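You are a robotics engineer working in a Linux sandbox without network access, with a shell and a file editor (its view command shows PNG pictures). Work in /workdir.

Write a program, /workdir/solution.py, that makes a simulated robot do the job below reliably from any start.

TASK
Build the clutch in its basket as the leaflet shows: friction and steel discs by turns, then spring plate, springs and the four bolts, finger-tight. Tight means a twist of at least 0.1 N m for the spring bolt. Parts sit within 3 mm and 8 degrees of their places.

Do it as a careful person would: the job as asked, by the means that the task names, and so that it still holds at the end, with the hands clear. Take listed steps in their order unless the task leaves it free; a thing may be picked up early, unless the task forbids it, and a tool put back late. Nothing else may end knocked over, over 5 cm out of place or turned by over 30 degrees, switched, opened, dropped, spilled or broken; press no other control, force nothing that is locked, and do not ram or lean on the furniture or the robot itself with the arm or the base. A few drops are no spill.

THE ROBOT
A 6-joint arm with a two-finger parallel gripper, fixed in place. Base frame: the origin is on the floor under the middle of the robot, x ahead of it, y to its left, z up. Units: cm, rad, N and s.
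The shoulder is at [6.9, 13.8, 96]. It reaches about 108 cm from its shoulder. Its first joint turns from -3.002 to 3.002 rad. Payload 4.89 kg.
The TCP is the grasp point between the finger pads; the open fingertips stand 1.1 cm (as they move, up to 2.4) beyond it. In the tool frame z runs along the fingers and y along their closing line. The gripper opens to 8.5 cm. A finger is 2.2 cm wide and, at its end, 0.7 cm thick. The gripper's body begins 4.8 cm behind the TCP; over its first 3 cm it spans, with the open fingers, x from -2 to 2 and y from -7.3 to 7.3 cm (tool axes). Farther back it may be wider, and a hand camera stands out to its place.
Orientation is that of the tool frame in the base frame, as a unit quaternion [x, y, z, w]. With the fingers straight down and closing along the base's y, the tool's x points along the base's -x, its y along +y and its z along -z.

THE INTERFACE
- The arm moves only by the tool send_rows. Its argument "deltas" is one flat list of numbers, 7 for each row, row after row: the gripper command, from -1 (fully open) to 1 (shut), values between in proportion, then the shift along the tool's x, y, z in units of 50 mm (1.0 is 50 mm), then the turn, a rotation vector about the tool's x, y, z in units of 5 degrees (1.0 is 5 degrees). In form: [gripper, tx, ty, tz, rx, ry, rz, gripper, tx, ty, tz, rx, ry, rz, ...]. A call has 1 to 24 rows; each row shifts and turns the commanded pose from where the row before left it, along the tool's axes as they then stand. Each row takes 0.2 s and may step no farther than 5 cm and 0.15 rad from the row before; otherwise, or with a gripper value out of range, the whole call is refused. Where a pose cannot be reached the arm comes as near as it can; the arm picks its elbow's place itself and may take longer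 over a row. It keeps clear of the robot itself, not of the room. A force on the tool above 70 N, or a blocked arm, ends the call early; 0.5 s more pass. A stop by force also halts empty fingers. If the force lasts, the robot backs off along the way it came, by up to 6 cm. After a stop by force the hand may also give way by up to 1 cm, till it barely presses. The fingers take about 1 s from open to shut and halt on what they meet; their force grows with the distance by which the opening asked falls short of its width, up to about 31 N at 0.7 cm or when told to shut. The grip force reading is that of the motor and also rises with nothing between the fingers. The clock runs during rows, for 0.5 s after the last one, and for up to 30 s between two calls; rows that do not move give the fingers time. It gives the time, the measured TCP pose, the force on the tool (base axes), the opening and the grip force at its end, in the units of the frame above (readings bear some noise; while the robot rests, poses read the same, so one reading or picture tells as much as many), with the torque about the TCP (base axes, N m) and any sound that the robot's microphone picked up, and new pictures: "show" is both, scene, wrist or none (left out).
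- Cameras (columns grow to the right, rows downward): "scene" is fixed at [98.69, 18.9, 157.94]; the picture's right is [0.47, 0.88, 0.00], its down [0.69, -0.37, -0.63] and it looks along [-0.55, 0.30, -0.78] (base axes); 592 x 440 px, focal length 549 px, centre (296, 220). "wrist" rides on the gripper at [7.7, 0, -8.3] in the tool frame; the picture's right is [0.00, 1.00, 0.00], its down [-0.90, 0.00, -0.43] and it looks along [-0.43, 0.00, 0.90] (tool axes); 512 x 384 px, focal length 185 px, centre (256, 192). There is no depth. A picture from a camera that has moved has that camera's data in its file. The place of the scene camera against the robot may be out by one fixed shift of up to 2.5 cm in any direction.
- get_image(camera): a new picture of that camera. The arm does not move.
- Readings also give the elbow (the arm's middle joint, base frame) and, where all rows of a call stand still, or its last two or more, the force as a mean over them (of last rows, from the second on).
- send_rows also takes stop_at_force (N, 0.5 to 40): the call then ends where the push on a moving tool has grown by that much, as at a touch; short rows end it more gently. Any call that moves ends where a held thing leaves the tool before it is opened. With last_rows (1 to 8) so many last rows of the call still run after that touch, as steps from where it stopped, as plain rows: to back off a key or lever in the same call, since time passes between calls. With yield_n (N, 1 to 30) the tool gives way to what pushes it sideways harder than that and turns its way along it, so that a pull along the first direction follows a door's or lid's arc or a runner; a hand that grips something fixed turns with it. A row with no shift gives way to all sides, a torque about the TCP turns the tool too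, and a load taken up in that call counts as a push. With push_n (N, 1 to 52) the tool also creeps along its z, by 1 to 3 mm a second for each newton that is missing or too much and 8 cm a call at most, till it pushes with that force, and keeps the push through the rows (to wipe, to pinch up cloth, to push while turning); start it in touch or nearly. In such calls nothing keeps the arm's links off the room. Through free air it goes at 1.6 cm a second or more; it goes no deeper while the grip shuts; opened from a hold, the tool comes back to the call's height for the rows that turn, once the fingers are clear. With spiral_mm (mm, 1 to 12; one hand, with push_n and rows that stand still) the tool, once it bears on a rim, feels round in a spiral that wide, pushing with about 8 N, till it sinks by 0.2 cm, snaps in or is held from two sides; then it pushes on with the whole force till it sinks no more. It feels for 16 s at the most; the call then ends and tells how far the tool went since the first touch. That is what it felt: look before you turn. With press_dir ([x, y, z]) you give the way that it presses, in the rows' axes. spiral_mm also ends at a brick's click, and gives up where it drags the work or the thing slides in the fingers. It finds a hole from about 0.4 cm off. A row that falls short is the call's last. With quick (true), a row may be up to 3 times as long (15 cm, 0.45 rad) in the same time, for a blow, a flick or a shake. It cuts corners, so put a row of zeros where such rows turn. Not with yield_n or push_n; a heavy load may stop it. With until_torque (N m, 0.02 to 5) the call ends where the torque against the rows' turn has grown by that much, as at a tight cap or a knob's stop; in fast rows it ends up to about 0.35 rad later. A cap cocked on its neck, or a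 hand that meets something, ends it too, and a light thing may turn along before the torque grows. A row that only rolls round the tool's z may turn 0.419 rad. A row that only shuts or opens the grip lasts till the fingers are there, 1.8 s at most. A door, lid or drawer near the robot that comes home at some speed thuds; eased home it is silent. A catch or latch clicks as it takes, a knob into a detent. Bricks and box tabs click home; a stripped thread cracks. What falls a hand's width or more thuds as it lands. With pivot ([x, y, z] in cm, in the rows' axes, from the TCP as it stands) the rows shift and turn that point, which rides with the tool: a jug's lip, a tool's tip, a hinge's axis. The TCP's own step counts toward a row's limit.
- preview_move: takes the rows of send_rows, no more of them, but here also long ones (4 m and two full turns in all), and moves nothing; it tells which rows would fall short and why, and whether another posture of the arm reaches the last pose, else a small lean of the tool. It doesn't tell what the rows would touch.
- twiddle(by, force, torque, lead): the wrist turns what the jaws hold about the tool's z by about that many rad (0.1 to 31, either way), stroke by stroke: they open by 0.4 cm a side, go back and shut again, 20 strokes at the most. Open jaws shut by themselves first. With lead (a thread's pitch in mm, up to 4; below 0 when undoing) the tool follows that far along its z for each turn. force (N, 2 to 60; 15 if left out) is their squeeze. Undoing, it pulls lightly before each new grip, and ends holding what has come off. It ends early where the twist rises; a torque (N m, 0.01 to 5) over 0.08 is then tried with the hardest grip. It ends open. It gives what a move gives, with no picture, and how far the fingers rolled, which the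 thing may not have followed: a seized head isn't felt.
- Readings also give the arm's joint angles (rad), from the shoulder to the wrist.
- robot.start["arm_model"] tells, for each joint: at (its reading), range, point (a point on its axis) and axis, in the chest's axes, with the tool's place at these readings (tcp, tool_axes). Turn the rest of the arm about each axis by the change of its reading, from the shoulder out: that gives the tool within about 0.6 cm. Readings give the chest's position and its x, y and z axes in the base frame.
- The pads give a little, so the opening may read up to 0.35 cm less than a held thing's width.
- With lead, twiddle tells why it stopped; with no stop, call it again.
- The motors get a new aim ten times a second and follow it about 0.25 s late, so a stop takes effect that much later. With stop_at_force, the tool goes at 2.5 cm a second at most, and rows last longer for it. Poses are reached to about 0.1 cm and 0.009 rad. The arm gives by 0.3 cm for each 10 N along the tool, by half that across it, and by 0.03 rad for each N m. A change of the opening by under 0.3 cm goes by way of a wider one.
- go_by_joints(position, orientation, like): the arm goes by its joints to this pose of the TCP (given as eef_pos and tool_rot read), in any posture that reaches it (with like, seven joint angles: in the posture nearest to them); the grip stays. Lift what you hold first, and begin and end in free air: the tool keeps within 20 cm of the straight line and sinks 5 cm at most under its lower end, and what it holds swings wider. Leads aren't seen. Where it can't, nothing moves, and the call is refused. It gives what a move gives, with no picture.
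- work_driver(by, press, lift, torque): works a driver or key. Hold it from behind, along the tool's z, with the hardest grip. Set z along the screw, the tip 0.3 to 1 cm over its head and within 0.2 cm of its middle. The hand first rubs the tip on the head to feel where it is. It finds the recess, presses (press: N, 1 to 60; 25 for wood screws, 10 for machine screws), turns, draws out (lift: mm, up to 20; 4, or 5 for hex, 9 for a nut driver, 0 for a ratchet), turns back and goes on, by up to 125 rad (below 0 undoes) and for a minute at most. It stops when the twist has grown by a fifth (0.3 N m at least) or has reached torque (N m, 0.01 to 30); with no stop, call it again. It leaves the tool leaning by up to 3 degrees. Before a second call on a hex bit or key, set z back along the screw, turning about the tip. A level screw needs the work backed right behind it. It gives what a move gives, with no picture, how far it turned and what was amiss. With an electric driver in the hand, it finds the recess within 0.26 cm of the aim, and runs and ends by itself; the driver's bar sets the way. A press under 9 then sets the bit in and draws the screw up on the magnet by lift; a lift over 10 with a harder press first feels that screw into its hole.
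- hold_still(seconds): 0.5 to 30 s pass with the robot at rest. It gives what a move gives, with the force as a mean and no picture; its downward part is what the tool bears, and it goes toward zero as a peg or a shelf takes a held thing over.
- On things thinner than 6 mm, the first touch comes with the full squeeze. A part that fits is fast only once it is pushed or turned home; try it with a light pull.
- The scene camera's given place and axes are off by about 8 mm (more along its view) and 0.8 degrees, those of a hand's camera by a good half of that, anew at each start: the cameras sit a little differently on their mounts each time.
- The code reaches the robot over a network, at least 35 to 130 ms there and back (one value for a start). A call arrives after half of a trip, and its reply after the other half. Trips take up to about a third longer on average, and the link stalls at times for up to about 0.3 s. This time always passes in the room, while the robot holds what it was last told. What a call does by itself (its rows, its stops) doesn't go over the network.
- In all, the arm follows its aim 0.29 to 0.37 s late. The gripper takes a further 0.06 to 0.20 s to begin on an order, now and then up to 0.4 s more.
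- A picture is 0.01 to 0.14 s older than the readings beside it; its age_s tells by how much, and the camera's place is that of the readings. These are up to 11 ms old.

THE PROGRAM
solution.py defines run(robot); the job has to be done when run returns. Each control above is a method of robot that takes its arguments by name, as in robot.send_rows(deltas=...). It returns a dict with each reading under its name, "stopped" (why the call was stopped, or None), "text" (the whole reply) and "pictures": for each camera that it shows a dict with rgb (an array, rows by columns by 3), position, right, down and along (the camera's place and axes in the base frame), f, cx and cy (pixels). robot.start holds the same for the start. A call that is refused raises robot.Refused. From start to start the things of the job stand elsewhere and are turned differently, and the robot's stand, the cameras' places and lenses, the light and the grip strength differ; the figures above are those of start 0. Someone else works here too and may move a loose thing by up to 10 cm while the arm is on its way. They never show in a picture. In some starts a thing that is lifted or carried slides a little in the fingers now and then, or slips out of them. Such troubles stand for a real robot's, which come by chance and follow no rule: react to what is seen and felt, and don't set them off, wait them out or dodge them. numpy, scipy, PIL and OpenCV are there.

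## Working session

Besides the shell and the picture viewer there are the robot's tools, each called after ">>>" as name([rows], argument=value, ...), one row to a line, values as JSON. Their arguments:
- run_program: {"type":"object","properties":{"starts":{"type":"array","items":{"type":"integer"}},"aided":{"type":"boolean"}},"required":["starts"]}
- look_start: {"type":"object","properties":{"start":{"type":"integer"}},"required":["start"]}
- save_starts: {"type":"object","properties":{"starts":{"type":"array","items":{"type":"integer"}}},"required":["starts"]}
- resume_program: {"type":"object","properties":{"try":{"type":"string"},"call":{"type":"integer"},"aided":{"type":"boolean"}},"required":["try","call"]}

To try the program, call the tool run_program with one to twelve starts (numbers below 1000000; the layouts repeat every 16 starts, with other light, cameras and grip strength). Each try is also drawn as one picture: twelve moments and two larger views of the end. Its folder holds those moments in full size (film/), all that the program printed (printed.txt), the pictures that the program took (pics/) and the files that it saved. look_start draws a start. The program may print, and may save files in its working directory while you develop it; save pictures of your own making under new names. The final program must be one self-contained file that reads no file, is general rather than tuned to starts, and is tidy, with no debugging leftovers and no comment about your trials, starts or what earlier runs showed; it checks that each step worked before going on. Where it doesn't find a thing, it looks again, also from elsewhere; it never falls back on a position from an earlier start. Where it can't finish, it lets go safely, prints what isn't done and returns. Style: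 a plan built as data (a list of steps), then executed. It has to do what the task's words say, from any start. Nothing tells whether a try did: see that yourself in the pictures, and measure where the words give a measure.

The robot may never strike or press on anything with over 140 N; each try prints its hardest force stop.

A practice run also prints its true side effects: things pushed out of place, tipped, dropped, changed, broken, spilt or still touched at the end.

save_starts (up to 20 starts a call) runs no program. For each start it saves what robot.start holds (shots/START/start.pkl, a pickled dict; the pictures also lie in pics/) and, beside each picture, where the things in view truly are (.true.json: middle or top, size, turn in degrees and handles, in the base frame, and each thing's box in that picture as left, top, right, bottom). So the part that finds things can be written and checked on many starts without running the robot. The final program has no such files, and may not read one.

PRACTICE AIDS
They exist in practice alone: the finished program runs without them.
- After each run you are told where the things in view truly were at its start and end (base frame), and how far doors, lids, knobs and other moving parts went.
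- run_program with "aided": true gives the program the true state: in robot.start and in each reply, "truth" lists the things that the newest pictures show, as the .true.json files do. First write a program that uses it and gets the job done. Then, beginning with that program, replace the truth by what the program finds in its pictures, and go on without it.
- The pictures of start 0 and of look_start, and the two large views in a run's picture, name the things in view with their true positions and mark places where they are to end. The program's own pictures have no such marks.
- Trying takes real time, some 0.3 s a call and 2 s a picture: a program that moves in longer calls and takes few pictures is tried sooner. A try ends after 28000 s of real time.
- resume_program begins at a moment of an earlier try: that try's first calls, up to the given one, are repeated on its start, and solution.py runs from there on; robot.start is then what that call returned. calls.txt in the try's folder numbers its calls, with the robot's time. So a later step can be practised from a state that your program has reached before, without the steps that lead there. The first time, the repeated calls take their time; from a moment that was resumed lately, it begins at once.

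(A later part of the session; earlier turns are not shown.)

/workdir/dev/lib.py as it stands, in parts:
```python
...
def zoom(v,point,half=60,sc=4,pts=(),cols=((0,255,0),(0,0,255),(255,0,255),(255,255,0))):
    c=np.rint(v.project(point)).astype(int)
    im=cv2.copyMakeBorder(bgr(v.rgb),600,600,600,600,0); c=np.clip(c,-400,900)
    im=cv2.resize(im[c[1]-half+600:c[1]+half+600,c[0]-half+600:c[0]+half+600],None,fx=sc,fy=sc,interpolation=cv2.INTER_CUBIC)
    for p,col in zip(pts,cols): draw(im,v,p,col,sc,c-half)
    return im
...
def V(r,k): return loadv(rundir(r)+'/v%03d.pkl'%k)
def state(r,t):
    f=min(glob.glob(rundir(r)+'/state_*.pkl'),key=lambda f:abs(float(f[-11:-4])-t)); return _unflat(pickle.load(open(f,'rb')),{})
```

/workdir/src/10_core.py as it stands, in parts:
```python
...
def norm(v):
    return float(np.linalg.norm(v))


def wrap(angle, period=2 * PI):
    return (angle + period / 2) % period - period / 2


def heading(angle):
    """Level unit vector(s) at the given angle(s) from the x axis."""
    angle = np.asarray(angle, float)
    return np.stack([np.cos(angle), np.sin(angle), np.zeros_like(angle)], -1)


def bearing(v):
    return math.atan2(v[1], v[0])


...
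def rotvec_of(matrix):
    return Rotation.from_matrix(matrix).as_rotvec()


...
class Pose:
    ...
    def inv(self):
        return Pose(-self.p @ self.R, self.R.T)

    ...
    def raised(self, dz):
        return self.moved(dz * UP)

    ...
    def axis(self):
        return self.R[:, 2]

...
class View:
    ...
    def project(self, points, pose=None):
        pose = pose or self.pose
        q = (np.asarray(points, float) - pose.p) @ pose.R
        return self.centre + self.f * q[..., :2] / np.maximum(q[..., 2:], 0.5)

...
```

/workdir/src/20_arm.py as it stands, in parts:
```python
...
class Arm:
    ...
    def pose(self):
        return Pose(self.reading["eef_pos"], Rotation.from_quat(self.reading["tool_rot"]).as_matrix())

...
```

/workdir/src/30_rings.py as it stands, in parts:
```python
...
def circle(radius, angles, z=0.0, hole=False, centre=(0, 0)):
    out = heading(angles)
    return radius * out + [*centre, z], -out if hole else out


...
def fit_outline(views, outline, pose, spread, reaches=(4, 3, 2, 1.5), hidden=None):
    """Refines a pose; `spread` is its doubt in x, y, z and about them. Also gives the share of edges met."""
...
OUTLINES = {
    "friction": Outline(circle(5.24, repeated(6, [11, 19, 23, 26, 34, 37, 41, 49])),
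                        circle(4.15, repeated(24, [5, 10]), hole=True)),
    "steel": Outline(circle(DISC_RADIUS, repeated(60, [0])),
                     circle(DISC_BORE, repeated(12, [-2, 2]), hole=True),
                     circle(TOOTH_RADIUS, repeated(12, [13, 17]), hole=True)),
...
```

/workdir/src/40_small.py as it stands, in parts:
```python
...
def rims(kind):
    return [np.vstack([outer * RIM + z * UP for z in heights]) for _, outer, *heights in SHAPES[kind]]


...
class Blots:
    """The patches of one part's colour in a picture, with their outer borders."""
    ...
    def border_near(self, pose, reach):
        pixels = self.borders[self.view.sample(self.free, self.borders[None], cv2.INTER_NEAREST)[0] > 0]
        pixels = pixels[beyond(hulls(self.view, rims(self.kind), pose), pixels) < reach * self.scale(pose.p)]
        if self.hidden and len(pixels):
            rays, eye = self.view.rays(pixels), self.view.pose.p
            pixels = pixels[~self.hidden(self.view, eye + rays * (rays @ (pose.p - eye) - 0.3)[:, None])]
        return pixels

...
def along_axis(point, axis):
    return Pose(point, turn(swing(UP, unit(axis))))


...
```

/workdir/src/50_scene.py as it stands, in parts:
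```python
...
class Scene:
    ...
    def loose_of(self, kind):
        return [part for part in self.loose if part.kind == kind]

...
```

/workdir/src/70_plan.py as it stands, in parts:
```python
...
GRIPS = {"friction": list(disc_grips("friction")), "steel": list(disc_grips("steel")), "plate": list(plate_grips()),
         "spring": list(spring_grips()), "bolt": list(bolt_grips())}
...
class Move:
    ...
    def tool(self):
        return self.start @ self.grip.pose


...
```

>>> run_program(starts=[4,2,5])

```text
start 4: the program ran to its end; ended at 1576 s after 439 calls; force stops 0; side effects: none; picture: runs/015_start4/film.png
truly, at the start (base frame, cm): friction disc middle [23.7, 56.0, 75.5], turned 3.0 degrees; toothed steel disc middle [61.4, 56.7, 75.5], turned 6.0 degrees; friction disc middle [9.4, 55.2, 75.5], turned 25.0 degrees; toothed steel disc middle [75.8, 56.5, 75.5], turned 20.0 degrees; friction disc middle [22.9, 70.4, 75.5], turned 47.0 degrees; toothed steel disc middle [61.6, 71.1, 75.5], turned 34.0 degrees; friction disc middle [8.5, 69.6, 75.5], turned 69.0 degrees; spring plate middle [76.2, 78.2, 76.4], turned -156.0 degrees; clutch spring middle [35.5, 63.4, 74.8], turned 1.0 degrees; clutch spring middle [38.1, 64.2, 74.8], turned -180.0 degrees; clutch spring middle [48.7, 66.3, 77.2], turned -87.0 degrees; clutch spring middle [54.3, 65.4, 75.8], turned -49.0 degrees; spring bolt middle [35.9, 48.2, 75.1], turned -142.0 degrees; spring bolt middle [40.7, 54.1, 75.8], turned 1.0 degrees; spring bolt middle [45.3, 54.2, 75.8], turned 1.0 degrees; spring bolt middle [49.9, 54.3, 75.8], turned 1.0 degrees
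truly, at the end (base frame, cm): friction disc middle [43.0, 73.0, 78.0], turned 179.0 degrees; friction disc middle [43.1, 73.0, 79.0], turned -60.0 degrees; friction disc middle [43.0, 73.0, 77.5], turned 120.0 degrees; friction disc middle [43.1, 72.9, 78.5], turned -120.0 degrees; spring plate middle [43.0, 72.9, 80.2], turned -90.0 degrees; clutch spring middle [41.2, 71.1, 80.9], turned 158.0 degrees; clutch spring middle [44.9, 71.1, 80.9], turned 170.0 degrees; clutch spring middle [44.8, 74.9, 80.9], turned -158.0 degrees; clutch spring middle [41.3, 74.9, 80.9], turned -4.0 degrees; spring bolt middle [40.9, 73.1, 80.8], turned 22.0 degrees; spring bolt middle [44.9, 74.8, 82.2], turned 1.0 degrees; spring bolt middle [45.4, 54.2, 75.8], turned 1.0 degrees; spring bolt middle [41.2, 74.8, 82.2], turned -10.0 degrees; disc board middle [68.7, 63.8, 74.7], turned -1.0 degrees; bolt holder middle [43.0, 56.8, 75.4], turned 1.0 degrees; clutch leaflet middle [34.6, 97.2, 87.3], turned -1.0 degrees
7 [ 0.6 -0.8 -0.2]
  twiddle 917.8 [44.84, 74.8, 85.29] 19.024 7 None None
  twiddle 979.7 [44.85, 74.81, 85.17] 15.708 6 None None
  twiddle 1025.7 [44.78, 74.79, 85.15] 4.835 5 the twist at the wrist rose to the torque asked for None
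  tight True 0.13
  looks 1.0 36
plan 1028.7 bolt [  6.8 -18.7   1.9] basket 0.1 w 1.33 lean 0 0 tilt 0 []
  free 1.7 0.03 0.73
  refit bolt [-0.01  0.02 -0.01] tilt 0 0.0 share 0.73 0.94
plan 1037.3 bolt [  6.8 -18.7   1.9] basket 0.2 w 1.33 lean 0 0 tilt 0 []
  took [-0.   -0.02 -0.03] 1.37
  in hand [ 0.03  0.21 -0.07] [ 0. -0.  0.] 0.57 1.37
  lowered 0.25 [ 0.7 -0.2 -1.1]
  press {} []
  lowered -0.11 [ 2.6 -2.2  1. ]
  twiddle 1119.7 [41.16, 74.85, 85.33] 19.024 7 None None
  twiddle 1181.6 [41.2, 74.84, 85.05] 15.708 6 None None
  twiddle 1227.5 [41.23, 74.9, 84.97] 4.677 5 the twist at the wrist rose to the torque asked for None
  tight True -0.03
  looks 1.0 36
plan 1230.4 bolt [ -7.2 -24.8   1.2] basket 0.0 w 1.33 lean 0 0 tilt 0 []
  free 1.6 0.07 0.83
  refit bolt [-0.    0.02 -0.01] tilt 0 0.0 share 0.83 1.06
plan 1239.1 bolt [ -7.2 -24.8   1.2] basket 0.0 w 1.33 lean 0 0 tilt 0 []
  took [ 0.02 -0.04 -0.04] 1.2
  in hand [ 0.05  0.33 -0.03] [ 0. -0. -0.] 0.48 1.2
  lowered 0.22 [ 0.9 -0.6 -0.4]
  twiddle 1275.8 [41.13, 71.33, 85.72] 3.316 2 the grip shut on nothing None
  twiddle 1278.1 [41.13, 71.33, 85.71] 0.0 0 the jaws are shut, and hold nothing None
  twiddle 1280.3 [41.13, 71.33, 85.71] 0.0 0 the jaws are shut, and hold nothing None
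  twiddle 1282.6 [41.13, 71.33, 85.72] 0.0 0 the jaws are shut, and hold nothing None
  twiddle 1284.8 [41.13, 71.33, 85.71] 0.0 0 the jaws are shut, and hold nothing None
  tight False 0.76
bolt 3: the bolt does not screw home
  looks 0.03 36
search 1321.2 {'friction': 0, 'steel': 0, 'plate': 0, 'spring': 0, 'bolt': 2}
bolt 3: no bolt can be taken
  looks 0.08 36
search 1365.0 {'friction': 0, 'steel': 0, 'plate': 0, 'spring': 0, 'bolt': 2}
bolt 3: no bolt can be taken
  looks 0.03 36
search 1416.0 {'friction': 0, 'steel': 0, 'plate': 0, 'spring': 0, 'bolt': 2}
bolt 3: no bolt can be taken
  looks 0.08 36
search 1459.8 {'friction': 0, 'steel': 0, 'plate': 0, 'spring': 0, 'bolt': 2}
bolt 3: no bolt can be taken
  looks 0.06 36
search 1511.1 {'friction': 0, 'steel': 0, 'plate': 0, 'spring': 0, 'bolt': 2}
bolt 3: no bolt can be taken
  looks 0.11 36
search 1555.2 {'friction': 0, 'steel': 0, 'plate': 0, 'spring': 0, 'bolt': 2}
bolt 3: no bolt can be taken
Not done: bolt 3, bolt 4

start 2: the program ran to its end; ended at 1629 s after 379 calls; force stops 0; side effects: none; picture: runs/015_start2/film.png
truly, at the start (base frame, cm): friction disc middle [56.1, 35.6, 75.5], turned -45.0 degrees; toothed steel disc middle [81.6, 8.7, 75.5], turned -37.0 degrees; friction disc middle [45.9, 45.7, 75.5], turned -23.0 degrees; toothed steel disc middle [91.9, -1.4, 75.5], turned -23.0 degrees; friction disc middle [66.2, 45.8, 75.5], turned -1.0 degrees; toothed steel disc middle [91.7, 19.0, 75.5], turned -10.0 degrees; friction disc middle [56.0, 55.9, 75.5], turned 21.0 degrees; spring plate middle [97.5, 17.5, 76.5], turned -44.0 degrees; clutch spring middle [66.6, 31.5, 75.2], turned 122.0 degrees; clutch spring middle [72.8, 27.2, 77.2], turned 87.0 degrees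; clutch spring middle [71.4, 22.8, 75.2], turned -119.0 degrees; clutch spring middle [76.4, 15.2, 75.2], turned 138.0 degrees; spring bolt middle [59.4, 22.5, 75.8], turned -45.0 degrees; spring bolt middle [57.3, 15.3, 75.1], turned -90.0 degrees; spring bolt middle [63.6, 11.4, 75.1], turned 67.0 degrees; spring bolt middle [67.5, 7.3, 75.1], turned -37.0 degrees
truly, at the end (base frame, cm): friction disc middle [78.5, 31.8, 79.0], turned -105.0 degrees; spring plate middle [78.5, 31.9, 80.2], turned -45.0 degrees; clutch spring middle [78.4, 34.4, 80.9], turned -168.0 degrees; clutch spring middle [81.0, 31.8, 80.9], turned 37.0 degrees; clutch spring middle [78.5, 29.2, 80.9], turned -74.0 degrees; clutch spring middle [76.0, 31.8, 80.9], turned 179.0 degrees; spring bolt middle [81.1, 31.8, 82.2], turned -45.0 degrees; spring bolt middle [78.5, 29.2, 82.2], turned -170.0 degrees; spring bolt middle [78.5, 34.4, 82.2], turned 46.0 degrees; spring bolt middle [75.9, 31.8, 82.1], turned -65.0 degrees; bolt holder middle [66.0, 19.5, 75.4], turned -45.0 degrees; clutch leaflet middle [96.9, 44.8, 87.3], turned -42.0 degrees; disc board middle [91.8, 8.8, 74.7], turned -44.0 degrees; disc board middle [56.0, 45.8, 74.7], turned -45.0 degrees
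one
  twiddle 1041.0 [78.46, 34.39, 85.19] 3.159 4 the twist at the wrist rose to the torque asked for None
  tight True 0.18
  looks 1.0 36
plan 1044.0 bolt [  9.5 -25.1   1.2] basket 0.0 w 1.33 lean 0 0 tilt 0 []
  free 1.5 0.09 0.91
  refit bolt [-0.   -0.03  0.01] tilt 0 0.0 share 0.91 1.08
plan 1053.1 bolt [  9.5 -25.1   1.2] basket 0.0 w 1.33 lean 0 0 tilt 0 []
  took [-0.01  0.08  0.01] 1.38
  in hand [ 0.06  0.09 -0.03] [0. 0. 0.] 0.5 1.38
  lowered -0.14 [0.  0.1 0.5]
  twiddle 1133.5 [75.89, 31.82, 85.31] 18.85 7 None None
  twiddle 1196.0 [75.91, 31.8, 85.04] 15.708 6 None None
  twiddle 1231.3 [75.93, 31.83, 85.02] 3.857 4 the twist at the wrist rose to the torque asked for None
  tight True 0.05
  looks 1.0 36
plan 1234.3 bolt [ -3.4 -26.6   1.1] rest 32.6 w 1.9 lean 30 35 tilt 115 []
  free 179.4 -0.05 0.82
  refit bolt [-0.03 -0.02  0.  ] tilt 180 180.0 share 0.82 0.92
plan 1262.6 bolt [ -3.4 -26.6   1.1] rest 32.6 w 1.9 lean 30 35 tilt 115 []
  took [-0.13  0.12 -0.07] 1.88
  in hand [0.2  0.14 0.05] [-0.  0.  0.] 0.78 1.88
plan 1311.0 bolt [-18.5 -15.9   1.6] rest 22.4 w 1.9 lean 5 51 tilt 54 []
  free 109.5 0.11 0.71
  refit bolt [-0.25 -0.07  0.  ] tilt 110 110.0 share 0.71 0.91
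plan 1337.6 bolt [-18.6 -16.1   1.6] rest 22.5 w 1.9 lean 5 51 tilt 54 []
  took [0.02 0.01 0.03] 1.9
  in hand [ 0.2  -0.09 -0.23] [ 0.  0. -0.] 0.71 1.9
plan 1376.5 bolt [-18.5 -16.    1.4] hole 13.2 w 1.9 lean 45 15 tilt 0 []
  free 63.8 0.07 0.66
  refit bolt [ 0.08 -0.06  0.01] tilt 60 60.2 share 0.66 0.77
plan 1395.5 bolt [-18.4 -16.    1.4] hole 13.2 w 1.9 lean 45 15 tilt 0 []
  took [ 0.1  -0.02 -0.01] 1.9
  in hand [-0.07  0.    0.05] [-0. -0.  0.] 0.84 1.9
  lowered 0.14 [0.9 0.  0.7]
plan 1433.2 bolt [ -7.1 -20.2   1.9] basket 0.1 w 1.33 lean 0 0 tilt 0 []
  free 1.8 0.03 0.78
  refit bolt [ 0.07  0.02 -0.02] tilt 0 0.0 share 0.78 1.0
plan 1441.8 bolt [ -7.  -20.1   1.9] basket 0.2 w 1.33 lean 0 0 tilt 0 []
  took [ 0.04 -0.08  0.02] 1.36
  in hand [ 0.09 -0.13 -0.05] [ 0.  0. -0.] 0.47 1.36
  lowered 0.33 [-1.1 -0.1  0.5]
  press {} []
  lowered 0.31 [-1.6 -0.4  4.9]
  press {'spiral_mm': 3} ['the tool went since the first touch: [-0.1, -0.01, -0.37]']
  lowered -0.07 [0.4 0.4 1.1]
  twiddle 1532.7 [78.48, 29.21, 85.36] 18.85 7 None None
  twiddle 1595.2 [78.46, 29.23, 85.03] 15.882 6 None None
  twiddle 1620.0 [78.47, 29.24, 84.99] 2.199 3 the twist at the wrist rose to the torque asked for None
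  tight True -0.01
  looks 1.0 36
The clutch is built.

start 5: the program ran to its end; ended at 1360 s after 340 calls; force stops 0; side effects: none; picture: runs/015_start5/film.png
truly, at the start (base frame, cm): friction disc middle [23.8, 58.9, 75.5], turned -1.0 degrees; toothed steel disc middle [62.6, 58.2, 75.5], turned 7.0 degrees; friction disc middle [9.4, 59.1, 75.5], turned 21.0 degrees; toothed steel disc middle [76.9, 57.9, 75.5], turned 20.0 degrees; friction disc middle [24.0, 73.3, 75.5], turned 43.0 degrees; toothed steel disc middle [62.8, 72.7, 75.5], turned 29.0 degrees; friction disc middle [9.6, 73.5, 75.5], turned 65.0 degrees; spring plate middle [64.3, 63.1, 76.6], turned 17.0 degrees; clutch spring middle [26.9, 58.5, 76.6], turned -130.0 degrees; clutch spring middle [40.5, 60.4, 77.1], turned 7.0 degrees; clutch spring middle [47.4, 63.8, 77.1], turned -38.0 degrees; clutch spring middle [51.5, 60.6, 77.1], turned -39.0 degrees; spring bolt middle [37.3, 48.6, 75.1], turned -146.0 degrees; spring bolt middle [41.5, 52.7, 75.8], turned -44.0 degrees; spring bolt middle [43.6, 47.4, 75.1], turned -23.0 degrees; spring bolt middle [51.7, 49.3, 75.0], turned 140.0 degrees
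truly, at the end (base frame, cm): friction disc middle [43.1, 73.1, 79.0], turned -60.0 degrees; spring plate middle [43.0, 73.0, 80.2], turned 1.0 degrees; clutch spring middle [44.8, 71.2, 80.9], turned -91.0 degrees; clutch spring middle [41.2, 74.9, 80.9], turned 46.0 degrees; clutch spring middle [44.7, 74.8, 80.9], turned -76.0 degrees; clutch spring middle [41.2, 71.1, 80.9], turned -118.0 degrees; spring bolt middle [41.2, 74.8, 82.2], turned -149.0 degrees; spring bolt middle [44.8, 74.8, 82.2], turned -31.0 degrees; spring bolt middle [41.2, 71.2, 82.1], turned -65.0 degrees; spring bolt middle [44.8, 71.2, 82.2], turned -115.0 degrees; bolt holder middle [42.9, 58.7, 75.4], turned 8.0 degrees; clutch leaflet middle [29.7, 94.8, 87.3], turned 0.0 degrees; disc board middle [69.8, 65.2, 74.7], turned -1.0 degrees; disc board middle [16.7, 66.2, 74.7], turned -1.0 degrees
ddle 772.0 [41.14, 74.84, 85.46] 19.024 7 None None
  twiddle 832.0 [41.12, 74.81, 85.33] 15.708 6 None None
  twiddle 865.4 [41.1, 74.81, 85.32] 2.269 4 the twist at the wrist rose to the torque asked for None
  tight True 0.29
  looks 1.0 36
plan 868.1 bolt [  0.6 -25.6   1.2] basket 0.0 w 1.33 lean 0 0 tilt 0 []
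  free 0.3 0.05 0.75
  refit bolt [ 0.02  0.02 -0.  ] tilt 0 0.0 share 0.75 0.98
plan 877.1 bolt [  0.6 -25.6   1.2] basket 0.0 w 1.33 lean 0 0 tilt 0 []
  took [ 0.04  0.   -0.05] 1.22
  in hand [ 0.1  -0.48 -0.03] [-0.  0. -0.] 0.52 1.22
  lowered 0.42 [-0.5  0.5 -0.1]
  press {} []
  lowered 0.4 [-0.8 -1.   5.6]
  press {'spiral_mm': 3} ['the tool went since the first touch: [-0.43, -0.09, -0.61]']
  lowered -0.18 [ 0.4 -1.3  0.2]
  twiddle 962.8 [41.15, 71.2, 85.16] 19.024 7 None None
  twiddle 1022.6 [41.11, 71.2, 84.92] 15.708 6 None None
  twiddle 1055.4 [41.11, 71.13, 84.9] 3.264 4 the twist at the wrist rose to the torque asked for None
  tight True -0.05
  looks 1.0 36
plan 1058.1 bolt [  8.7 -23.7   1. ] rest 22.3 w 1.9 lean 50 6 tilt 54 []
  free 110.4 0.07 0.77
  refit bolt [-0.01  0.05 -0.  ] tilt 110 110.0 share 0.77 0.88
plan 1077.6 bolt [  8.7 -23.6   1. ] rest 22.3 w 1.9 lean 50 6 tilt 54 []
  took [ 0.11 -0.12  0.01] 1.91
  in hand [0.31 0.05 0.14] [  0.1 -12.8  -0. ] 0.7 1.91
plan 1113.5 bolt [ 26.6 -17.8   1.4] hole 13.0 w 1.9 lean 15 45 tilt 0 []
  free 61.4 0.03 0.63
  refit bolt [-0.13 -0.47 -0.  ] tilt 60 60.2 share 0.63 0.85
plan 1127.6 bolt [ 26.4 -18.3   1.4] hole 13.0 w 1.9 lean 15 45 tilt 0 []
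  took [-0.01  0.1  -0.03] 1.89
  in hand [0.39 0.11 0.04] [-0.  0.  0.] 0.67 1.89
  lowered 0.47 [-1.4 -0.4  0.1]
  press {} []
  lowered 0.49 [0.8 0.6 2.3]
  press {'spiral_mm': 3} ['the tool went since the first touch: [-0.16, 0.81, -0.62]']
  lowered -0.15 [ 0.5 -0.7  1.1]
plan 1164.0 bolt [  7.  -15.4   1.9] basket 0.2 w 1.33 lean 0 0 tilt 0 []
  free 1.3 0.05 0.8
  refit bolt [ 0.04 -0.37  0.01] tilt 0 0.0 share 0.8 1.0
plan 1173.0 bolt [  7.1 -15.8   1.9] basket 0.1 w 1.33 lean 0 0 tilt 0 []
  took [ 0.01  0.07 -0.02] 1.38
  in hand [-0.03 -0.2  -0.03] [ 0.  0. -0.] 0.49 1.38
  lowered 0.4 [-0.8  0.3 -0.6]
  press {} []
  lowered -0.06 [-2.8  1.5  0.8]
  twiddle 1252.6 [44.92, 71.14, 85.38] 19.024 7 None None
  twiddle 1313.0 [44.8, 71.12, 85.14] 15.708 6 None None
  twiddle 1352.6 [44.82, 71.19, 85.08] 3.176 5 the twist at the wrist rose to the torque asked for None
  tight True 0.1
  looks 1.0 36
The clutch is built.
```

```bash
cd /workdir && cat > dev/log.sh <<'E'
grep -vE "^  (free|twiddle)" runs/$1*/printed.txt | awk '{printf "%s%s", (/^  / ? " |" : "\n"), $0}' | sed 's/  */ /g;s/the tool went since the first touch//g;s/spiral_mm/sp/g;s/ lean 0 0 tilt 0 \[\]//' | cut -c1-${2:-330}
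E
sh dev/log.sh 015_start4 | head -60; grep -n "picture" runs/015_start4/trace.txt | awk '$3>1230 && $3<1330' | head -8
```

```text
basket [43.15 73.14 73.98] -0.0 0.79 bench 73.99 fix [-0.11 0.59 0.41]
stock {'friction': 4, 'steel': 3, 'plate': 1, 'spring': 4, 'bolt': 4}
plan 26.6 friction [-20.1 -2.5 1.7] basket 1.6 w 1.95 | refit friction [0.01 0.01 0. ] tilt 0 0.0 share 0.84 0.93
plan 63.0 friction [-20.1 -2.5 1.7] basket 1.6 w 1.95 | took [0.03 0.1 0.07] 1.98 | in hand [-0.09 -0.12 0.08] [ 0.6 -0.2 0. ] 0.92 1.98 | looks 0.71 35 | stack -0.08
plan 92.8 steel [18.6 -1.8 1.6] basket 0.6 w 1.42 | refit steel [-0.03 -0.02 0. ] tilt 0 0.0 share 0.93 1.0
plan 100.1 steel [18.6 -1.9 1.6] basket 0.6 w 1.42 | took [-0.02 0.04 0.02] 1.48 | in hand [0.1 0.13 0.04] [-0.3 0.1 0.7] 0.9 1.48 | looks 1.0 35 | stack 0.12
plan 129.0 friction [-19.3 -16.9 1.7] basket 0.7 w 1.22 | refit friction [0.04 0.03 0. ] tilt 0 0.0 share 0.73 0.8
plan 135.6 friction [-19.3 -16.9 1.7] basket 0.7 w 1.22 | took [ 0.05 -0.04 0.01] 1.23 | in hand [-0.21 -0.07 0.05] [ 0.2 -0.3 1.8] 0.91 1.23 | looks 0.83 36 | stack -0.18
plan 167.1 steel [ 18.3 -16.2 1.6] basket 0.5 w 1.42 | refit steel [-0.02 -0.02 0. ] tilt 0 0.0 share 0.98 1.08
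plan 177.0 steel [ 18.3 -16.3 1.6] basket 0.5 w 1.42 | took [ 0. -0.13 -0.07] 1.4 | in hand [0.12 0.11 0.01] [-0.1 0.1 0.5] 0.95 1.4 | looks 1.0 36 | stack -0.06
plan 209.1 friction [-34.5 -3.4 1.7] basket 0.7 w 1.22 | refit friction [-0. 0.01 0. ] tilt 0 0.0 share 0.78 0.78
plan 216.6 friction [-34.5 -3.3 1.7] basket 0.7 w 1.22
friction disc (layer 5): the fingers met something above the friction
plan 225.0 friction [-34.5 -3.3 1.7] basket 0.7 w 1.22 | refit friction [ 0.03 -0.06 0. ] tilt 0 0.0 share 0.83 0.96
plan 229.8 friction [-34.5 -3.4 1.7] basket 0.7 w 1.22 | took [ 0.09 -0.02 -0.01] 1.22 | in hand [-0.23 -0.1 0.01] [-0. 0.1 2.1] 0.91 1.22 | looks 0.81 36 | stack 0.13
plan 259.8 steel [ 32.7 -16.5 1.6] basket 0.8 w 1.42 | refit steel [0.02 0. 0. ] tilt 0 0.0 share 0.98 1.08
plan 266.5 steel [ 32.7 -16.5 1.6] basket 0.6 w 1.42 | took [0.08 0.03 0.05] 1.48 | in hand [-0.13 -0.07 -0. ] [-0.1 0.1 -2.3] 0.98 1.48 | looks 1.0 36 | stack -0.01
plan 297.6 friction [-33.7 -17.7 1.7] basket 0.4 w 1.95 | refit friction [-0.04 0.03 0. ] tilt 0 0.0 share 0.8 0.9
plan 303.4 friction [-33.7 -17.7 1.7] basket 0.3 w 1.95 | took [ 0.11 -0.01 0.03] 1.98 | in hand [0.13 0.07 0.05] [-0.4 0. 1.2] 0.89 1.98 | looks 0.78 36 | stack -0.02
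plan 331.8 plate [33.2 5.2 1.8] rest 12.5 w 2.2 lean 40 54 tilt 0 [] | refit plate [-0. 0. 0.] tilt 16 15.5 share 0.81 0.89
plan 343.3 plate [33.2 5.2 1.8] rest 12.5 w 2.2 lean 40 54 tilt 0 [] | took [ 0.05 -0.02 -0.02] 2.2 | in hand [-0.06 0.11 -0.04] [-0.1 0.3 0.4] 0.7 2.2
plan 367.7 plate [ 18.4 -16.2 1.9] basket 1.4 w 2.2 | refit plate [ 0. -0.01 0. ] tilt 0 0.0 share 0.75 0.83
plan 375.5 plate [ 18.4 -16.2 1.9] basket 1.4 w 2.2 | took [-0. 0.01 -0.01] 2.17 | in hand [0.03 0.15 0.01] [ 0.2 -0.8 -0.3] 0.81 2.17 | lowered 1.46 [ 0.8 1.1 -1.4] | press {} [] | lowered 0.52 [ 0.2 0.4 -0.9] | press {'sp': 3} [': [0.03, -0.13, -0.03]'] | lowered -0.06 [-2. 1.4 0.8] | looks 0.53 [-0.03 -0.03 0.31]
plan 403.3 spring [ 5.6 -6.7 3.2] basket 0.1 w 1.65 | refit spring [0. 0.01 0. ] tilt 0 0.0 share 0.82 0.95
plan 411.8 spring [ 5.6 -6.7 3.2] basket 0.1 w 1.65 | took [-0. -0.03 0.03] 1.7 | in hand [-0.13 0.01 -0.15] [ 0. 0. -0.] 0.76 1.7 | lowered -0.16 [ 0.3 -0.7 0. ] | looks 1.0 36
plan 431.5 spring [11.2 -7.6 1.8] basket 0.1 w 1.65 | refit spring [ 0. -0.01 0.01] tilt 0 0.0 share 0.74 1.0
plan 439.6 spring [11.2 -7.6 1.9] basket 0.1 w 1.65 | took [-0.08 -0.07 -0.04] 1.64 | in hand [ 0.09 0.15 -0.14] [ 0. 0. -0.] 0.83 1.64 | lowered -0.09 [-1.5 0.3 0.2] | looks 1.0 36
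plan 460.1 spring [-7.4 -9.6 1.4] rest 15.2 w 1.65 lean 36 35 tilt 0 [] | refit spring [-0.11 -0.08 -0.59] tilt 63 90.0 share 0.52 0.66
plan 485.5 spring [-7.5 -9.7 0.8] rest 29.3 w 1.65 lean 0 0 tilt 90 []
spring 3: the fingers met something above the spring
plan 508.9 spring [-7.5 -9.7 0.8] rest 29.3 w 1.65 lean 0 0 tilt 90 [] | refit spring [0.02 0.13 0.01] tilt 90 90.0 share 0.58 0.6
plan 532.6 spring [-7.5 -9.6 0.8] rest 30.1 w 1.65 lean 15 0 tilt 90 [] | took [-0.07 -0.04 0.03] 1.59 | in hand [ 0.92 -0.15 0.44] [ 0. 0. -0.] 0.39 1.59
plan 561.6 spring [-4.9 -8.9 0.8] rest 13.8 w 1.65 lean 20 59 tilt 11 [] | refit spring [ 0.35 0.05 -0.01] tilt 90 90.0 share 0.74 0.8
plan 587.7 spring [-4.6 -8.9 0.8] rest 14.2 w 1.65 lean 20 59 tilt 11 []
spring 3: the fingers met something above the spring | looks 0.0 36
search 630.4 {'friction': 0, 'steel': 0, 'plate': 0, 'spring': 2, 'bolt': 4}
plan 630.4 spring [-20.1 -5.2 1.4] rest 14.0 w 1.65 lean 20 59 tilt 11 [] | refit spring [ 0.01 -0.01 -0.01] tilt 90 90.0 share 0.65 0.7
plan 670.7 spring [-20.1 -5.2 1.4] rest 14.1 w 1.65 lean 20 59 tilt 11 [] | took [-0.03 0.16 -0.04] 1.67 | in hand [ 0.13 -0.13 -0.28] [-0. -0. 0.] 0.65 1.67
plan 706.5 spring [-19.7 -9.8 1.8] basket 0.1 w 1.65 | refit spring [0.53 0.07 0.01] tilt 0 0.0 share 0.78 1.01
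plan 719.3 spring [-19.1 -9.7 1.9] basket 0.1 w 1.65 | took [ 0. -0.04 -0.02] 1.63 | in hand [-0.04 -0.01 -0. ] [0. 0. 0.] 0.8 1.63 | lowered -0.01 [0.6 0. 0.7] | looks 1.0 36
plan 744.8 spring [-4.6 -8.9 0.8] rest 14.2 w 1.65 lean 20 59 tilt 11 [] | refit spring [ 0.02 0.03 -0.01] tilt 90 90.0 share 0.68 0.61
plan 758.8 spring [-4.5 -8.9 0.8] rest 14.4 w 1.65 lean 20 59 tilt 11 [] | took [0.03 0.02 0.03] 1.67 | in hand [-0.06 -0.08 -0.14] [ -0.5 -10.3 0. ] 0.95 1.67
plan 790.7 spring [-19.7 -9.9 1.8] basket 0.1 w 1.65 | refit spring [ 0.74 0.08 -0. ] tilt 0 0.0 share 0.77 1.02
plan 803.0 spring [-19. -9.8 1.8] basket 0.1 w 1.65 | took [ 0.02 -0. 0.06] 1.64 | in hand [ 0.11 0.16 -0.04] [-0. 0. 0.] 0.9 1.64 | lowered -0.04 [0.2 0.9 0.2] | looks 1.0 36
plan 827.7 bolt [ -2.3 -18.8 1.9] basket 0.2 w 1.33 | refit bolt [-0.04 0.01 -0.01] tilt 0 0.0 share 0.79 0.97
plan 836.4 bolt [ -2.4 -18.8 1.9] basket 0.2 w 1.33 | took [ 0. 0.03 -0.03] 1.43 | in hand [ 0.11 0.16 -0.09] [ 0. 0. -0.] 0.65 1.43 | lowered -0.07 [ 0.6 -0.8 -0.2] | tight True 0.13 | looks 1.0 36
plan 1028.7 bolt [ 6.8 -18.7 1.9] basket 0.1 w 1.33 | refit bolt [-0.01 0.02 -0.01] tilt 0 0.0 share 0.73 0.94
plan 1037.3 bolt [ 6.8 -18.7 1.9] basket 0.2 w 1.33 | took [-0. -0.02 -0.03] 1.37 | in hand [ 0.03 0.21 -0.07] [ 0. -0. 0.] 0.57 1.37 | lowered 0.25 [ 0.7 -0.2 -1.1] | press {} [] | lowered -0.11 [ 2.6 -2.2 1. ] | tight True -0.03 | looks 1.0 36
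plan 1230.4 bolt [ -7.2 -24.8 1.2] basket 0.0 w 1.33 | refit bolt [-0. 0.02 -0.01] tilt 0 0.0 share 0.83 1.06
plan 1239.1 bolt [ -7.2 -24.8 1.2] basket 0.0 w 1.33 | took [ 0.02 -0.04 -0.04] 1.2 | in hand [ 0.05 0.33 -0.03] [ 0. -0. -0.] 0.48 1.2 | lowered 0.22 [ 0.9 -0.6 -0.4] | tight False 0.76
bolt 3: the bolt does not screw home | looks 0.03 36
search 1321.2 {'friction': 0, 'steel': 0, 'plate': 0, 'spring': 0, 'bolt': 2}
bolt 3: no bolt can be taken | looks 0.08 36
search 1365.0 {'friction': 0, 'steel': 0, 'plate': 0, 'spring': 0, 'bolt': 2}
bolt 3: no bolt can be taken | looks 0.03 36
search 1416.0 {'friction': 0, 'steel': 0, 'plate': 0, 'spring': 0, 'bolt': 2}
bolt 3: no bolt can be taken | looks 0.08 36
search 1459.8 {'friction': 0, 'steel': 0, 'plate': 0, 'spring': 0, 'bolt': 2}
bolt 3: no bolt can be taken | looks 0.06 36
732:picture 102 1230.4
737:picture 103 1233.3
740:picture 104 1236.3
743:picture 105 1239.1
757:picture 106 1250.2
777:picture 107 1291.6
781:picture 108 1294.4
784:picture 109 1297.5
```

```bash
cd /workdir && sed -n '757,776p' runs/015_start4/trace.txt | cut -c1-170; grep -n -B7 "trouble: the fingers met" runs/015_start4/trace.txt | grep -E "send|settled" | cut -c1-200; for r in 015_start4 015_start5 015_start2; do grep -E "^picture|in hand" runs/$r/trace.txt | grep -B1 "in hand" | grep -v "^--" | paste - - | tail -6 | cut -c1-100; done
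```

```text
picture 106 1250.2
##   in hand [ 0.05  0.33 -0.03] [ 0. -0. -0.] 0.48 1.2
send 1252.0 [40.97 71.31 86.5 ] [40.89, 71.32, 86.6] [0.2, -0.1, -0.4] 0.0 1.2  
send 1253.2 [41.03 71.3  86.44] [40.97, 71.37, 86.58] [1.2, 0.9, -0.7] 0.0 1.2  
settled 1 [ 0.01  -0.052 -0.076]
send 1254.9 [41.03 71.3  85.33] [41.13, 71.36, 85.89] [0.9, -0.6, -0.4] 0.0 1.2 stopped in row 5: the force on the tool changed by as much as was asked; the commanded pos
##   lowered 0.22 [ 0.9 -0.6 -0.4]
##   twiddle 1275.8 [41.13, 71.33, 85.72] 3.316 2 the grip shut on nothing None
##   twiddle 1278.1 [41.13, 71.33, 85.71] 0.0 0 the jaws are shut, and hold nothing None
##   twiddle 1280.3 [41.13, 71.33, 85.71] 0.0 0 the jaws are shut, and hold nothing None
##   twiddle 1282.6 [41.13, 71.33, 85.72] 0.0 0 the jaws are shut, and hold nothing None
##   twiddle 1284.8 [41.13, 71.33, 85.71] 0.0 0 the jaws are shut, and hold nothing None
##   tight False 0.76
send 1286.2 [41.13 71.33 88.71] [41.02, 71.37, 88.64] [0.1, -0.1, 0.3] 0.01 0.01  
## trouble: the bolt does not screw home
send 1287.7 [41.13 71.33 88.71] [41.02, 71.38, 88.68] [0.6, -0.7, -0.8] 2.0 2.01  
send 1289.0 [41.13 71.33 90.71] [41.11, 71.36, 90.66] [-0.5, 0.2, 0.1] 2.0 2.01  
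send 1290.0 [41.13 71.33 90.71] [41.11, 71.35, 90.63] [-0.9, 0.3, 0.0] 2.0 2.01  
send 1291.6 [42.3  76.57 86.98] [42.17, 76.78, 86.85] [-1.1, -0.8, 0.3] 2.0 2.01  
resync [-0.19  0.17  0.13] [-0.003  0.    -0.   ]
187-send 218.4 [ 7.9  74.31 81.4 ] [7.94, 74.32, 81.35] [0.2, 0.0, 0.1] 1.92 1.93  
188-settled 0 [-0.037 -0.015  0.048]
189-send 221.1 [ 7.9  74.31 77.46] [7.95, 74.53, 77.99] [-0.3, -0.7, -0.5] 1.92 1.93 stopped in row 9: the force on the tool changed by as much as was asked; the commanded pose now lies on the row's l
436-send 500.9 [35.67 63.57 81.4 ] [35.6, 63.41, 81.29] [-0.1, 0.2, -0.5] 2.3499999999999996 2.35  
437-send 502.1 [35.72 63.68 81.47] [35.66, 63.59, 81.42] [-0.2, -0.1, 1.0] 2.3499999999999996 2.35  
438-settled 1 [ 0.011 -0.023 -0.022]
439-send 504.9 [35.72 63.68 77.  ] [35.49, 63.59, 77.39] [-0.3, 0.0, 0.1] 2.3499999999999996 2.35 stopped in row 10: the force on the tool changed by as much as was asked; the commanded pose now lies 
487-send 599.1 [38.67 63.39 81.63] [38.46, 63.49, 81.67] [-1.0, -0.2, 0.1] 2.3499999999999996 2.31  
489-send 600.2 [38.61 63.42 81.64] [38.67, 63.41, 81.7] [0.0, 0.5, 0.2] 2.3499999999999996 2.31  
490-settled 1 [ 0.004 -0.021 -0.071]
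491-send 603.0 [38.61 63.42 76.81] [38.68, 63.48, 77.88] [0.7, -0.9, 0.6] 2.3499999999999996 2.31 stopped in row 11: the force on the tool changed by as much as was asked; the commanded pose now lies 
picture 82 730.2	##   in hand [-0.04 -0.01 -0.  ] [0. 0. 0.] 0.8 1.63
picture 87 782.3	##   in hand [-0.06 -0.08 -0.14] [ -0.5 -10.3   0. ] 0.95 1.67
picture 91 816.0	##   in hand [ 0.11  0.16 -0.04] [-0.  0.  0.] 0.9 1.64
picture 96 847.2	##   in hand [ 0.11  0.16 -0.09] [ 0.  0. -0.] 0.65 1.43
picture 101 1048.2	##   in hand [ 0.03  0.21 -0.07] [ 0. -0.  0.] 0.57 1.37
picture 106 1250.2	##   in hand [ 0.05  0.33 -0.03] [ 0. -0. -0.] 0.48 1.2
picture 66 509.1	##   in hand [ 0.16 -0.23 -0.06] [-0.  0. -0.] 0.46 1.36
picture 71 697.4	##   in hand [-0.09 -0.24 -0.02] [ 0. -0.  0.] 0.44 1.19
picture 76 887.0	##   in hand [ 0.1  -0.48 -0.03] [-0.  0. -0.] 0.52 1.22
picture 81 1106.6	##   in hand [0.31 0.05 0.14] [  0.1 -12.8  -0. ] 0.7 1.91
picture 85 1148.7	##   in hand [0.39 0.11 0.04] [-0.  0.  0.] 0.67 1.89
picture 89 1184.4	##   in hand [-0.03 -0.2  -0.03] [ 0.  0. -0.] 0.49 1.38
picture 87 865.3	##   in hand [-0.02 -0.17 -0.04] [0. 0. 0.] 0.51 1.17
picture 92 1064.6	##   in hand [ 0.06  0.09 -0.03] [0. 0. 0.] 0.5 1.38
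picture 97 1302.8	##   in hand [0.2  0.14 0.05] [-0.  0.  0.] 0.78 1.88
picture 101 1370.3	##   in hand [ 0.2  -0.09 -0.23] [ 0.  0. -0.] 0.71 1.9
picture 105 1425.1	##   in hand [-0.07  0.    0.05] [-0. -0.  0.] 0.84 1.9
picture 109 1455.7	##   in hand [ 0.09 -0.13 -0.05] [ 0.  0. -0.] 0.47 1.36
```

```bash
cd /workdir && cat dev/mont.py | head -12; cat > /tmp/a.py <<'E'
exec(open('dev/lib.py').read())
ims=[]
for r,k in [('015_start4',96),('015_start4',101),('015_start4',106),('015_start5',66),('015_start5',71),('015_start5',76),('015_start2',87),('015_start2',92)]:
    v=V(r,k); g=GRIPS['bolt'][0]; pose=v.tool@g.pose.inv()
    pts=pose(np.vstack(rims('bolt')))
    im=zoom(v,pose.p,32,5,[pts])
    b=Blots(v,'bolt'); c=np.rint(v.project(pose.p)).astype(int)
    for q in b.border_near(pose,0.7):
        x,y=(q-(c-32)+0.5)*5; cv2.circle(im,(int(x),int(y)),1,(255,0,0),-1)
    fr=cv2.resize(v.free[c[1]-32:c[1]+32,c[0]-32:c[0]+32],None,fx=5,fy=5,interpolation=cv2.INTER_NEAREST)
    cv2.drawContours(im,cv2.findContours(fr,cv2.RETR_LIST,cv2.CHAIN_APPROX_NONE)[0],-1,(0,0,255),1)
    ims.append(im)
cv2.imwrite('/tmp/m.png',np.vstack([np.hstack(ims[:4]),np.hstack(ims[4:])]))
E
python3 /tmp/a.py
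```

```text
import sys, cv2, numpy as np
def montage(files, out, cols=2, scale=1.0, crop=None):
    ims=[]
    for f in files:
        im=cv2.imread(f) if isinstance(f,str) else f
        if crop: im=im[crop[1]:crop[3],crop[0]:crop[2]]
        im=cv2.resize(im,None,fx=scale,fy=scale,interpolation=cv2.INTER_CUBIC)
        if isinstance(f,str): cv2.putText(im,f.split('/')[-1][:-4],(3,12),0,0.4,(0,255,255),1)
        ims.append(im)
    h=max(i.shape[0] for i in ims); w=max(i.shape[1] for i in ims)
    rows=(len(ims)+cols-1)//cols
    M=np.zeros((rows*h,cols*w,3),np.uint8)
```

View /tmp/m.png

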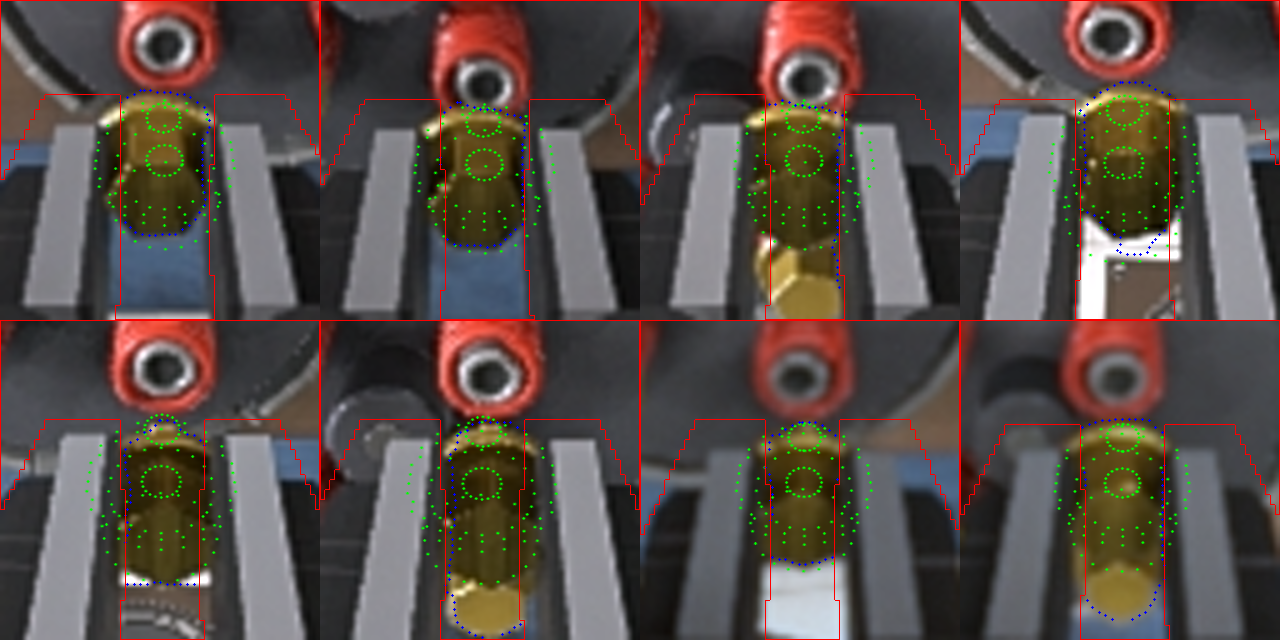

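```bash
cd /workdir && grep -h "^basket" runs/01[45]*/printed.txt; cat > /tmp/a.py <<'E'
exec(open('dev/lib.py').read())
for r,c in [('015_start4',(43,73)),('015_start5',(43,73)),('015_start2',(78.49,31.82))]:
    job=state(r,30); B=job.scene.frame; print(r,B.p.round(2), job.arm.fix.p.round(2), np.degrees(rotvec_of(job.arm.fix.R)).round(2))
    for k in range(0,42):
        v=V(r,k); v.fix=job.arm.fix
        p,s=fit_outline([v],OUTLINES['posts'],B,(0.3,0.3,1e-5,1e-5,1e-5,1e-5),(2,1.5,1.2,1))
        if s>0.55 and norm(v.pose.p-B.raised(8).p)<22: print('  ',k,'d',round(norm(v.pose.p-B.raised(8).p)),'yaw',round(math.degrees(wrap(bearing(v.tool.R[:,0])-B.yaw))),'err',(p.p[:2]-c).round(2),'tool',((p.p-[*c,p.p[2]])@v.tool.R).round(2)[:2],round(s,2))
E
python3 /tmp/a.py
```

```text
basket [32.94 72.91 74.03] 0.15 0.78 bench 74.04 fix [ 0.12 -0.42  0.51]
basket [37.92 77.98 73.94] -0.06 0.85 bench 73.97 fix [-0.35  0.21 -0.87]
basket [78.59 31.9  73.95] 135.12 0.76 bench 73.95 fix [ 0.09 -0.19 -0.  ]
basket [43.15 73.14 73.98] -0.0 0.79 bench 73.99 fix [-0.11  0.59  0.41]
basket [42.94 72.89 73.98] 0.0 0.86 bench 74.0 fix [-0.01 -0.22  1.31]
015_start4 [43.15 73.14 73.98] [-0.11  0.59  0.41] [-0.36  0.27  0.2 ]
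   1 d 20 yaw -166 err [0.18 0.1 ] tool [-0.17  0.05] 0.81
   2 d 16 yaw -177 err [0.15 0.12] tool [-0.16  0.11] 0.92
   5 d 15 yaw -11 err [0.14 0.15] tool [ 0.11 -0.18] 0.92
   10 d 14 yaw -93 err [0.13 0.12] tool [-0.13 -0.13] 0.78
   11 d 13 yaw -93 err [0.15 0.12] tool [-0.13 -0.14] 0.83
   14 d 14 yaw -90 err [0.18 0.12] tool [-0.12 -0.18] 0.83
   15 d 13 yaw -91 err [0.18 0.12] tool [-0.12 -0.18] 0.83
   18 d 14 yaw 0 err [0.18 0.12] tool [ 0.18 -0.12] 0.83
   19 d 13 yaw -2 err [0.17 0.17] tool [ 0.17 -0.17] 0.73
   22 d 14 yaw -90 err [0.18 0.11] tool [-0.11 -0.18] 0.74
   23 d 13 yaw -90 err [0.17 0.13] tool [-0.13 -0.17] 0.79
   28 d 14 yaw 0 err [0.18 0.13] tool [ 0.18 -0.13] 0.93
   29 d 13 yaw -3 err [0.16 0.14] tool [ 0.16 -0.15] 0.89
   32 d 14 yaw -90 err [0.16 0.13] tool [-0.13 -0.16] 0.83
   33 d 13 yaw -88 err [0.18 0.13] tool [-0.12 -0.18] 0.89
   36 d 15 yaw -89 err [0.19 0.14] tool [-0.14 -0.19] 0.71
   37 d 13 yaw -90 err [0.17 0.12] tool [-0.13 -0.17] 0.85
015_start5 [42.94 72.89 73.98] [-0.01 -0.22  1.31] [ 0.07 -0.13 -0.29]
   1 d 20 yaw -168 err [-0.07 -0.13] tool [ 0.08 -0.11] 0.95
   2 d 15 yaw -180 err [-0.07 -0.12] tool [ 0.07 -0.12] 0.93
   5 d 15 yaw -14 err [-0.04 -0.09] tool [-0.02  0.1 ] 0.85
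   10 d 14 yaw -94 err [-0.02 -0.11] tool [0.11 0.01] 0.76
   11 d 12 yaw -94 err [-0.05 -0.14] tool [0.14 0.04] 0.8
   14 d 13 yaw -90 err [-0.07 -0.14] tool [0.14 0.07] 0.77
   15 d 12 yaw -90 err [-0.05 -0.09] tool [0.09 0.05] 0.83
   18 d 13 yaw 0 err [-0.05 -0.06] tool [-0.05  0.06] 0.83
   19 d 12 yaw 1 err [-0.04 -0.09] tool [-0.04  0.08] 0.73
   20 d 19 yaw -96 err [-0.   -0.14] tool [ 0.14 -0.01] 0.6
   25 d 14 yaw -90 err [-0.07 -0.14] tool [0.14 0.07] 0.74
   26 d 12 yaw -91 err [-0.06 -0.13] tool [0.13 0.06] 0.77
   29 d 13 yaw 0 err [-0.05 -0.09] tool [-0.05  0.09] 0.75
   30 d 12 yaw 0 err [-0.06 -0.07] tool [-0.06  0.07] 0.73
   33 d 14 yaw -90 err [-0.07 -0.14] tool [0.14 0.08] 0.74
   34 d 12 yaw -89 err [-0.06 -0.1 ] tool [0.1  0.06] 0.86
   37 d 14 yaw -90 err [-0.03 -0.14] tool [0.14 0.03] 0.69
   38 d 12 yaw -90 err [-0.04 -0.11] tool [0.11 0.04] 0.81
015_start2 [78.59 31.9  73.95] [ 0.09 -0.19 -0.  ] [0.06 0.13 0.15]
   1 d 19 yaw -168 err [0.09 0.06] tool [-0.04  0.1 ] 0.96
   2 d 15 yaw -180 err [0.04 0.06] tool [0.01 0.07] 0.9
   5 d 15 yaw -14 err [0.11 0.08] tool [-0.01 -0.14] 0.88
   10 d 15 yaw -94 err [0.11 0.05] tool [-0.12 -0.03] 0.83
   11 d 13 yaw -92 err [0.09 0.06] tool [-0.1  -0.02] 0.9
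   14 d 15 yaw -90 err [0.09 0.06] tool [-0.1  -0.02] 0.85
   15 d 13 yaw -90 err [0.08 0.06] tool [-0.1  -0.01] 0.89
   18 d 15 yaw 0 err [0.12 0.08] tool [ 0.03 -0.14] 0.77
   19 d 13 yaw 0 err [0.12 0.12] tool [ 0.   -0.17] 0.85
   22 d 15 yaw -90 err [0.08 0.05] tool [-0.09 -0.02] 0.86
   23 d 13 yaw -90 err [0.12 0.06] tool [-0.13 -0.04] 0.86
   26 d 15 yaw 0 err [0.09 0.1 ] tool [-0.01 -0.14] 0.8
   27 d 13 yaw 0 err [0.11 0.12] tool [-0.01 -0.17] 0.9
   33 d 15 yaw -90 err [0.09 0.06] tool [-0.11 -0.02] 0.88
   34 d 13 yaw -91 err [0.09 0.06] tool [-0.11 -0.02] 0.9
   37 d 15 yaw -90 err [0.09 0.04] tool [-0.1  -0.03] 0.91
   38 d 13 yaw -90 err [0.08 0.07] tool [-0.11 -0.01] 0.93
```

```bash
cd /workdir && grep -E "^picture" runs/015_start4/trace.txt | awk '$3>455 && $3<605' | tr '\n' ' '; cat > /tmp/a.py <<'E'
exec(open('dev/lib.py').read())
r='015_start4'
job=state(r,460); sc=job.scene
for p in sc.loose_of('spring'): print(p.pose.p.round(2),p.pose.axis.round(2))
T=[along_axis(np.array([35.5+.15,63.4+.13,74.82]),heading(0.02)),along_axis(np.array([38.1+.15,64.2+.13,74.82]),heading(0.))]
ims=[]
for k in range(52,68):
    v=V(r,k)
    if 455<v.time<605 and len(ims)<12: ims.append(zoom(v,np.array([36.8,63.8,74.8]),53,3,[p.pose(np.vstack(rims('spring'))) for p in sc.loose_of('spring')]))
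cv2.imwrite('/tmp/m.png',np.vstack([np.hstack(ims[i:i+4]) for i in (0,4,8)]))
E
python3 /tmp/a.py
```

```text
picture 55 460.1 picture 56 478.9 picture 57 481.5 picture 58 485.5 picture 59 527.6 picture 60 530.2 picture 61 532.6 picture 62 555.1 picture 63 581.4 picture 64 584.1 picture 65 587.7 [38.23 64.21 74.81] [ 0.03 -1.    0.  ]
[35.79 63.49 75.39] [ 0.12 -0.88  0.45]Traceback (most recent call last):
  File "/tmp/a.py", line 10, in <module>
    cv2.imwrite('/tmp/m.png',np.vstack([np.hstack(ims[i:i+4]) for i in (0,4,8)]))
                             ~~~~~~~~~^^^^^^^^^^^^^^^^^^^^^^^^^^^^^^^^^^^^^^^^^^
    return _nx.concatenate(arrs, 0, dtype=dtype, casting=casting)
           ~~~~~~~~~~~~~~~^^^^^^^^^^^^^^^^^^^^^^^^^^^^^^^^^^^^^^^
ValueError: all the input array dimensions except for the concatenation axis must match exactly, but along dimension 1, the array at index 0 has size 1272 and the array at index 2 has size 954
```

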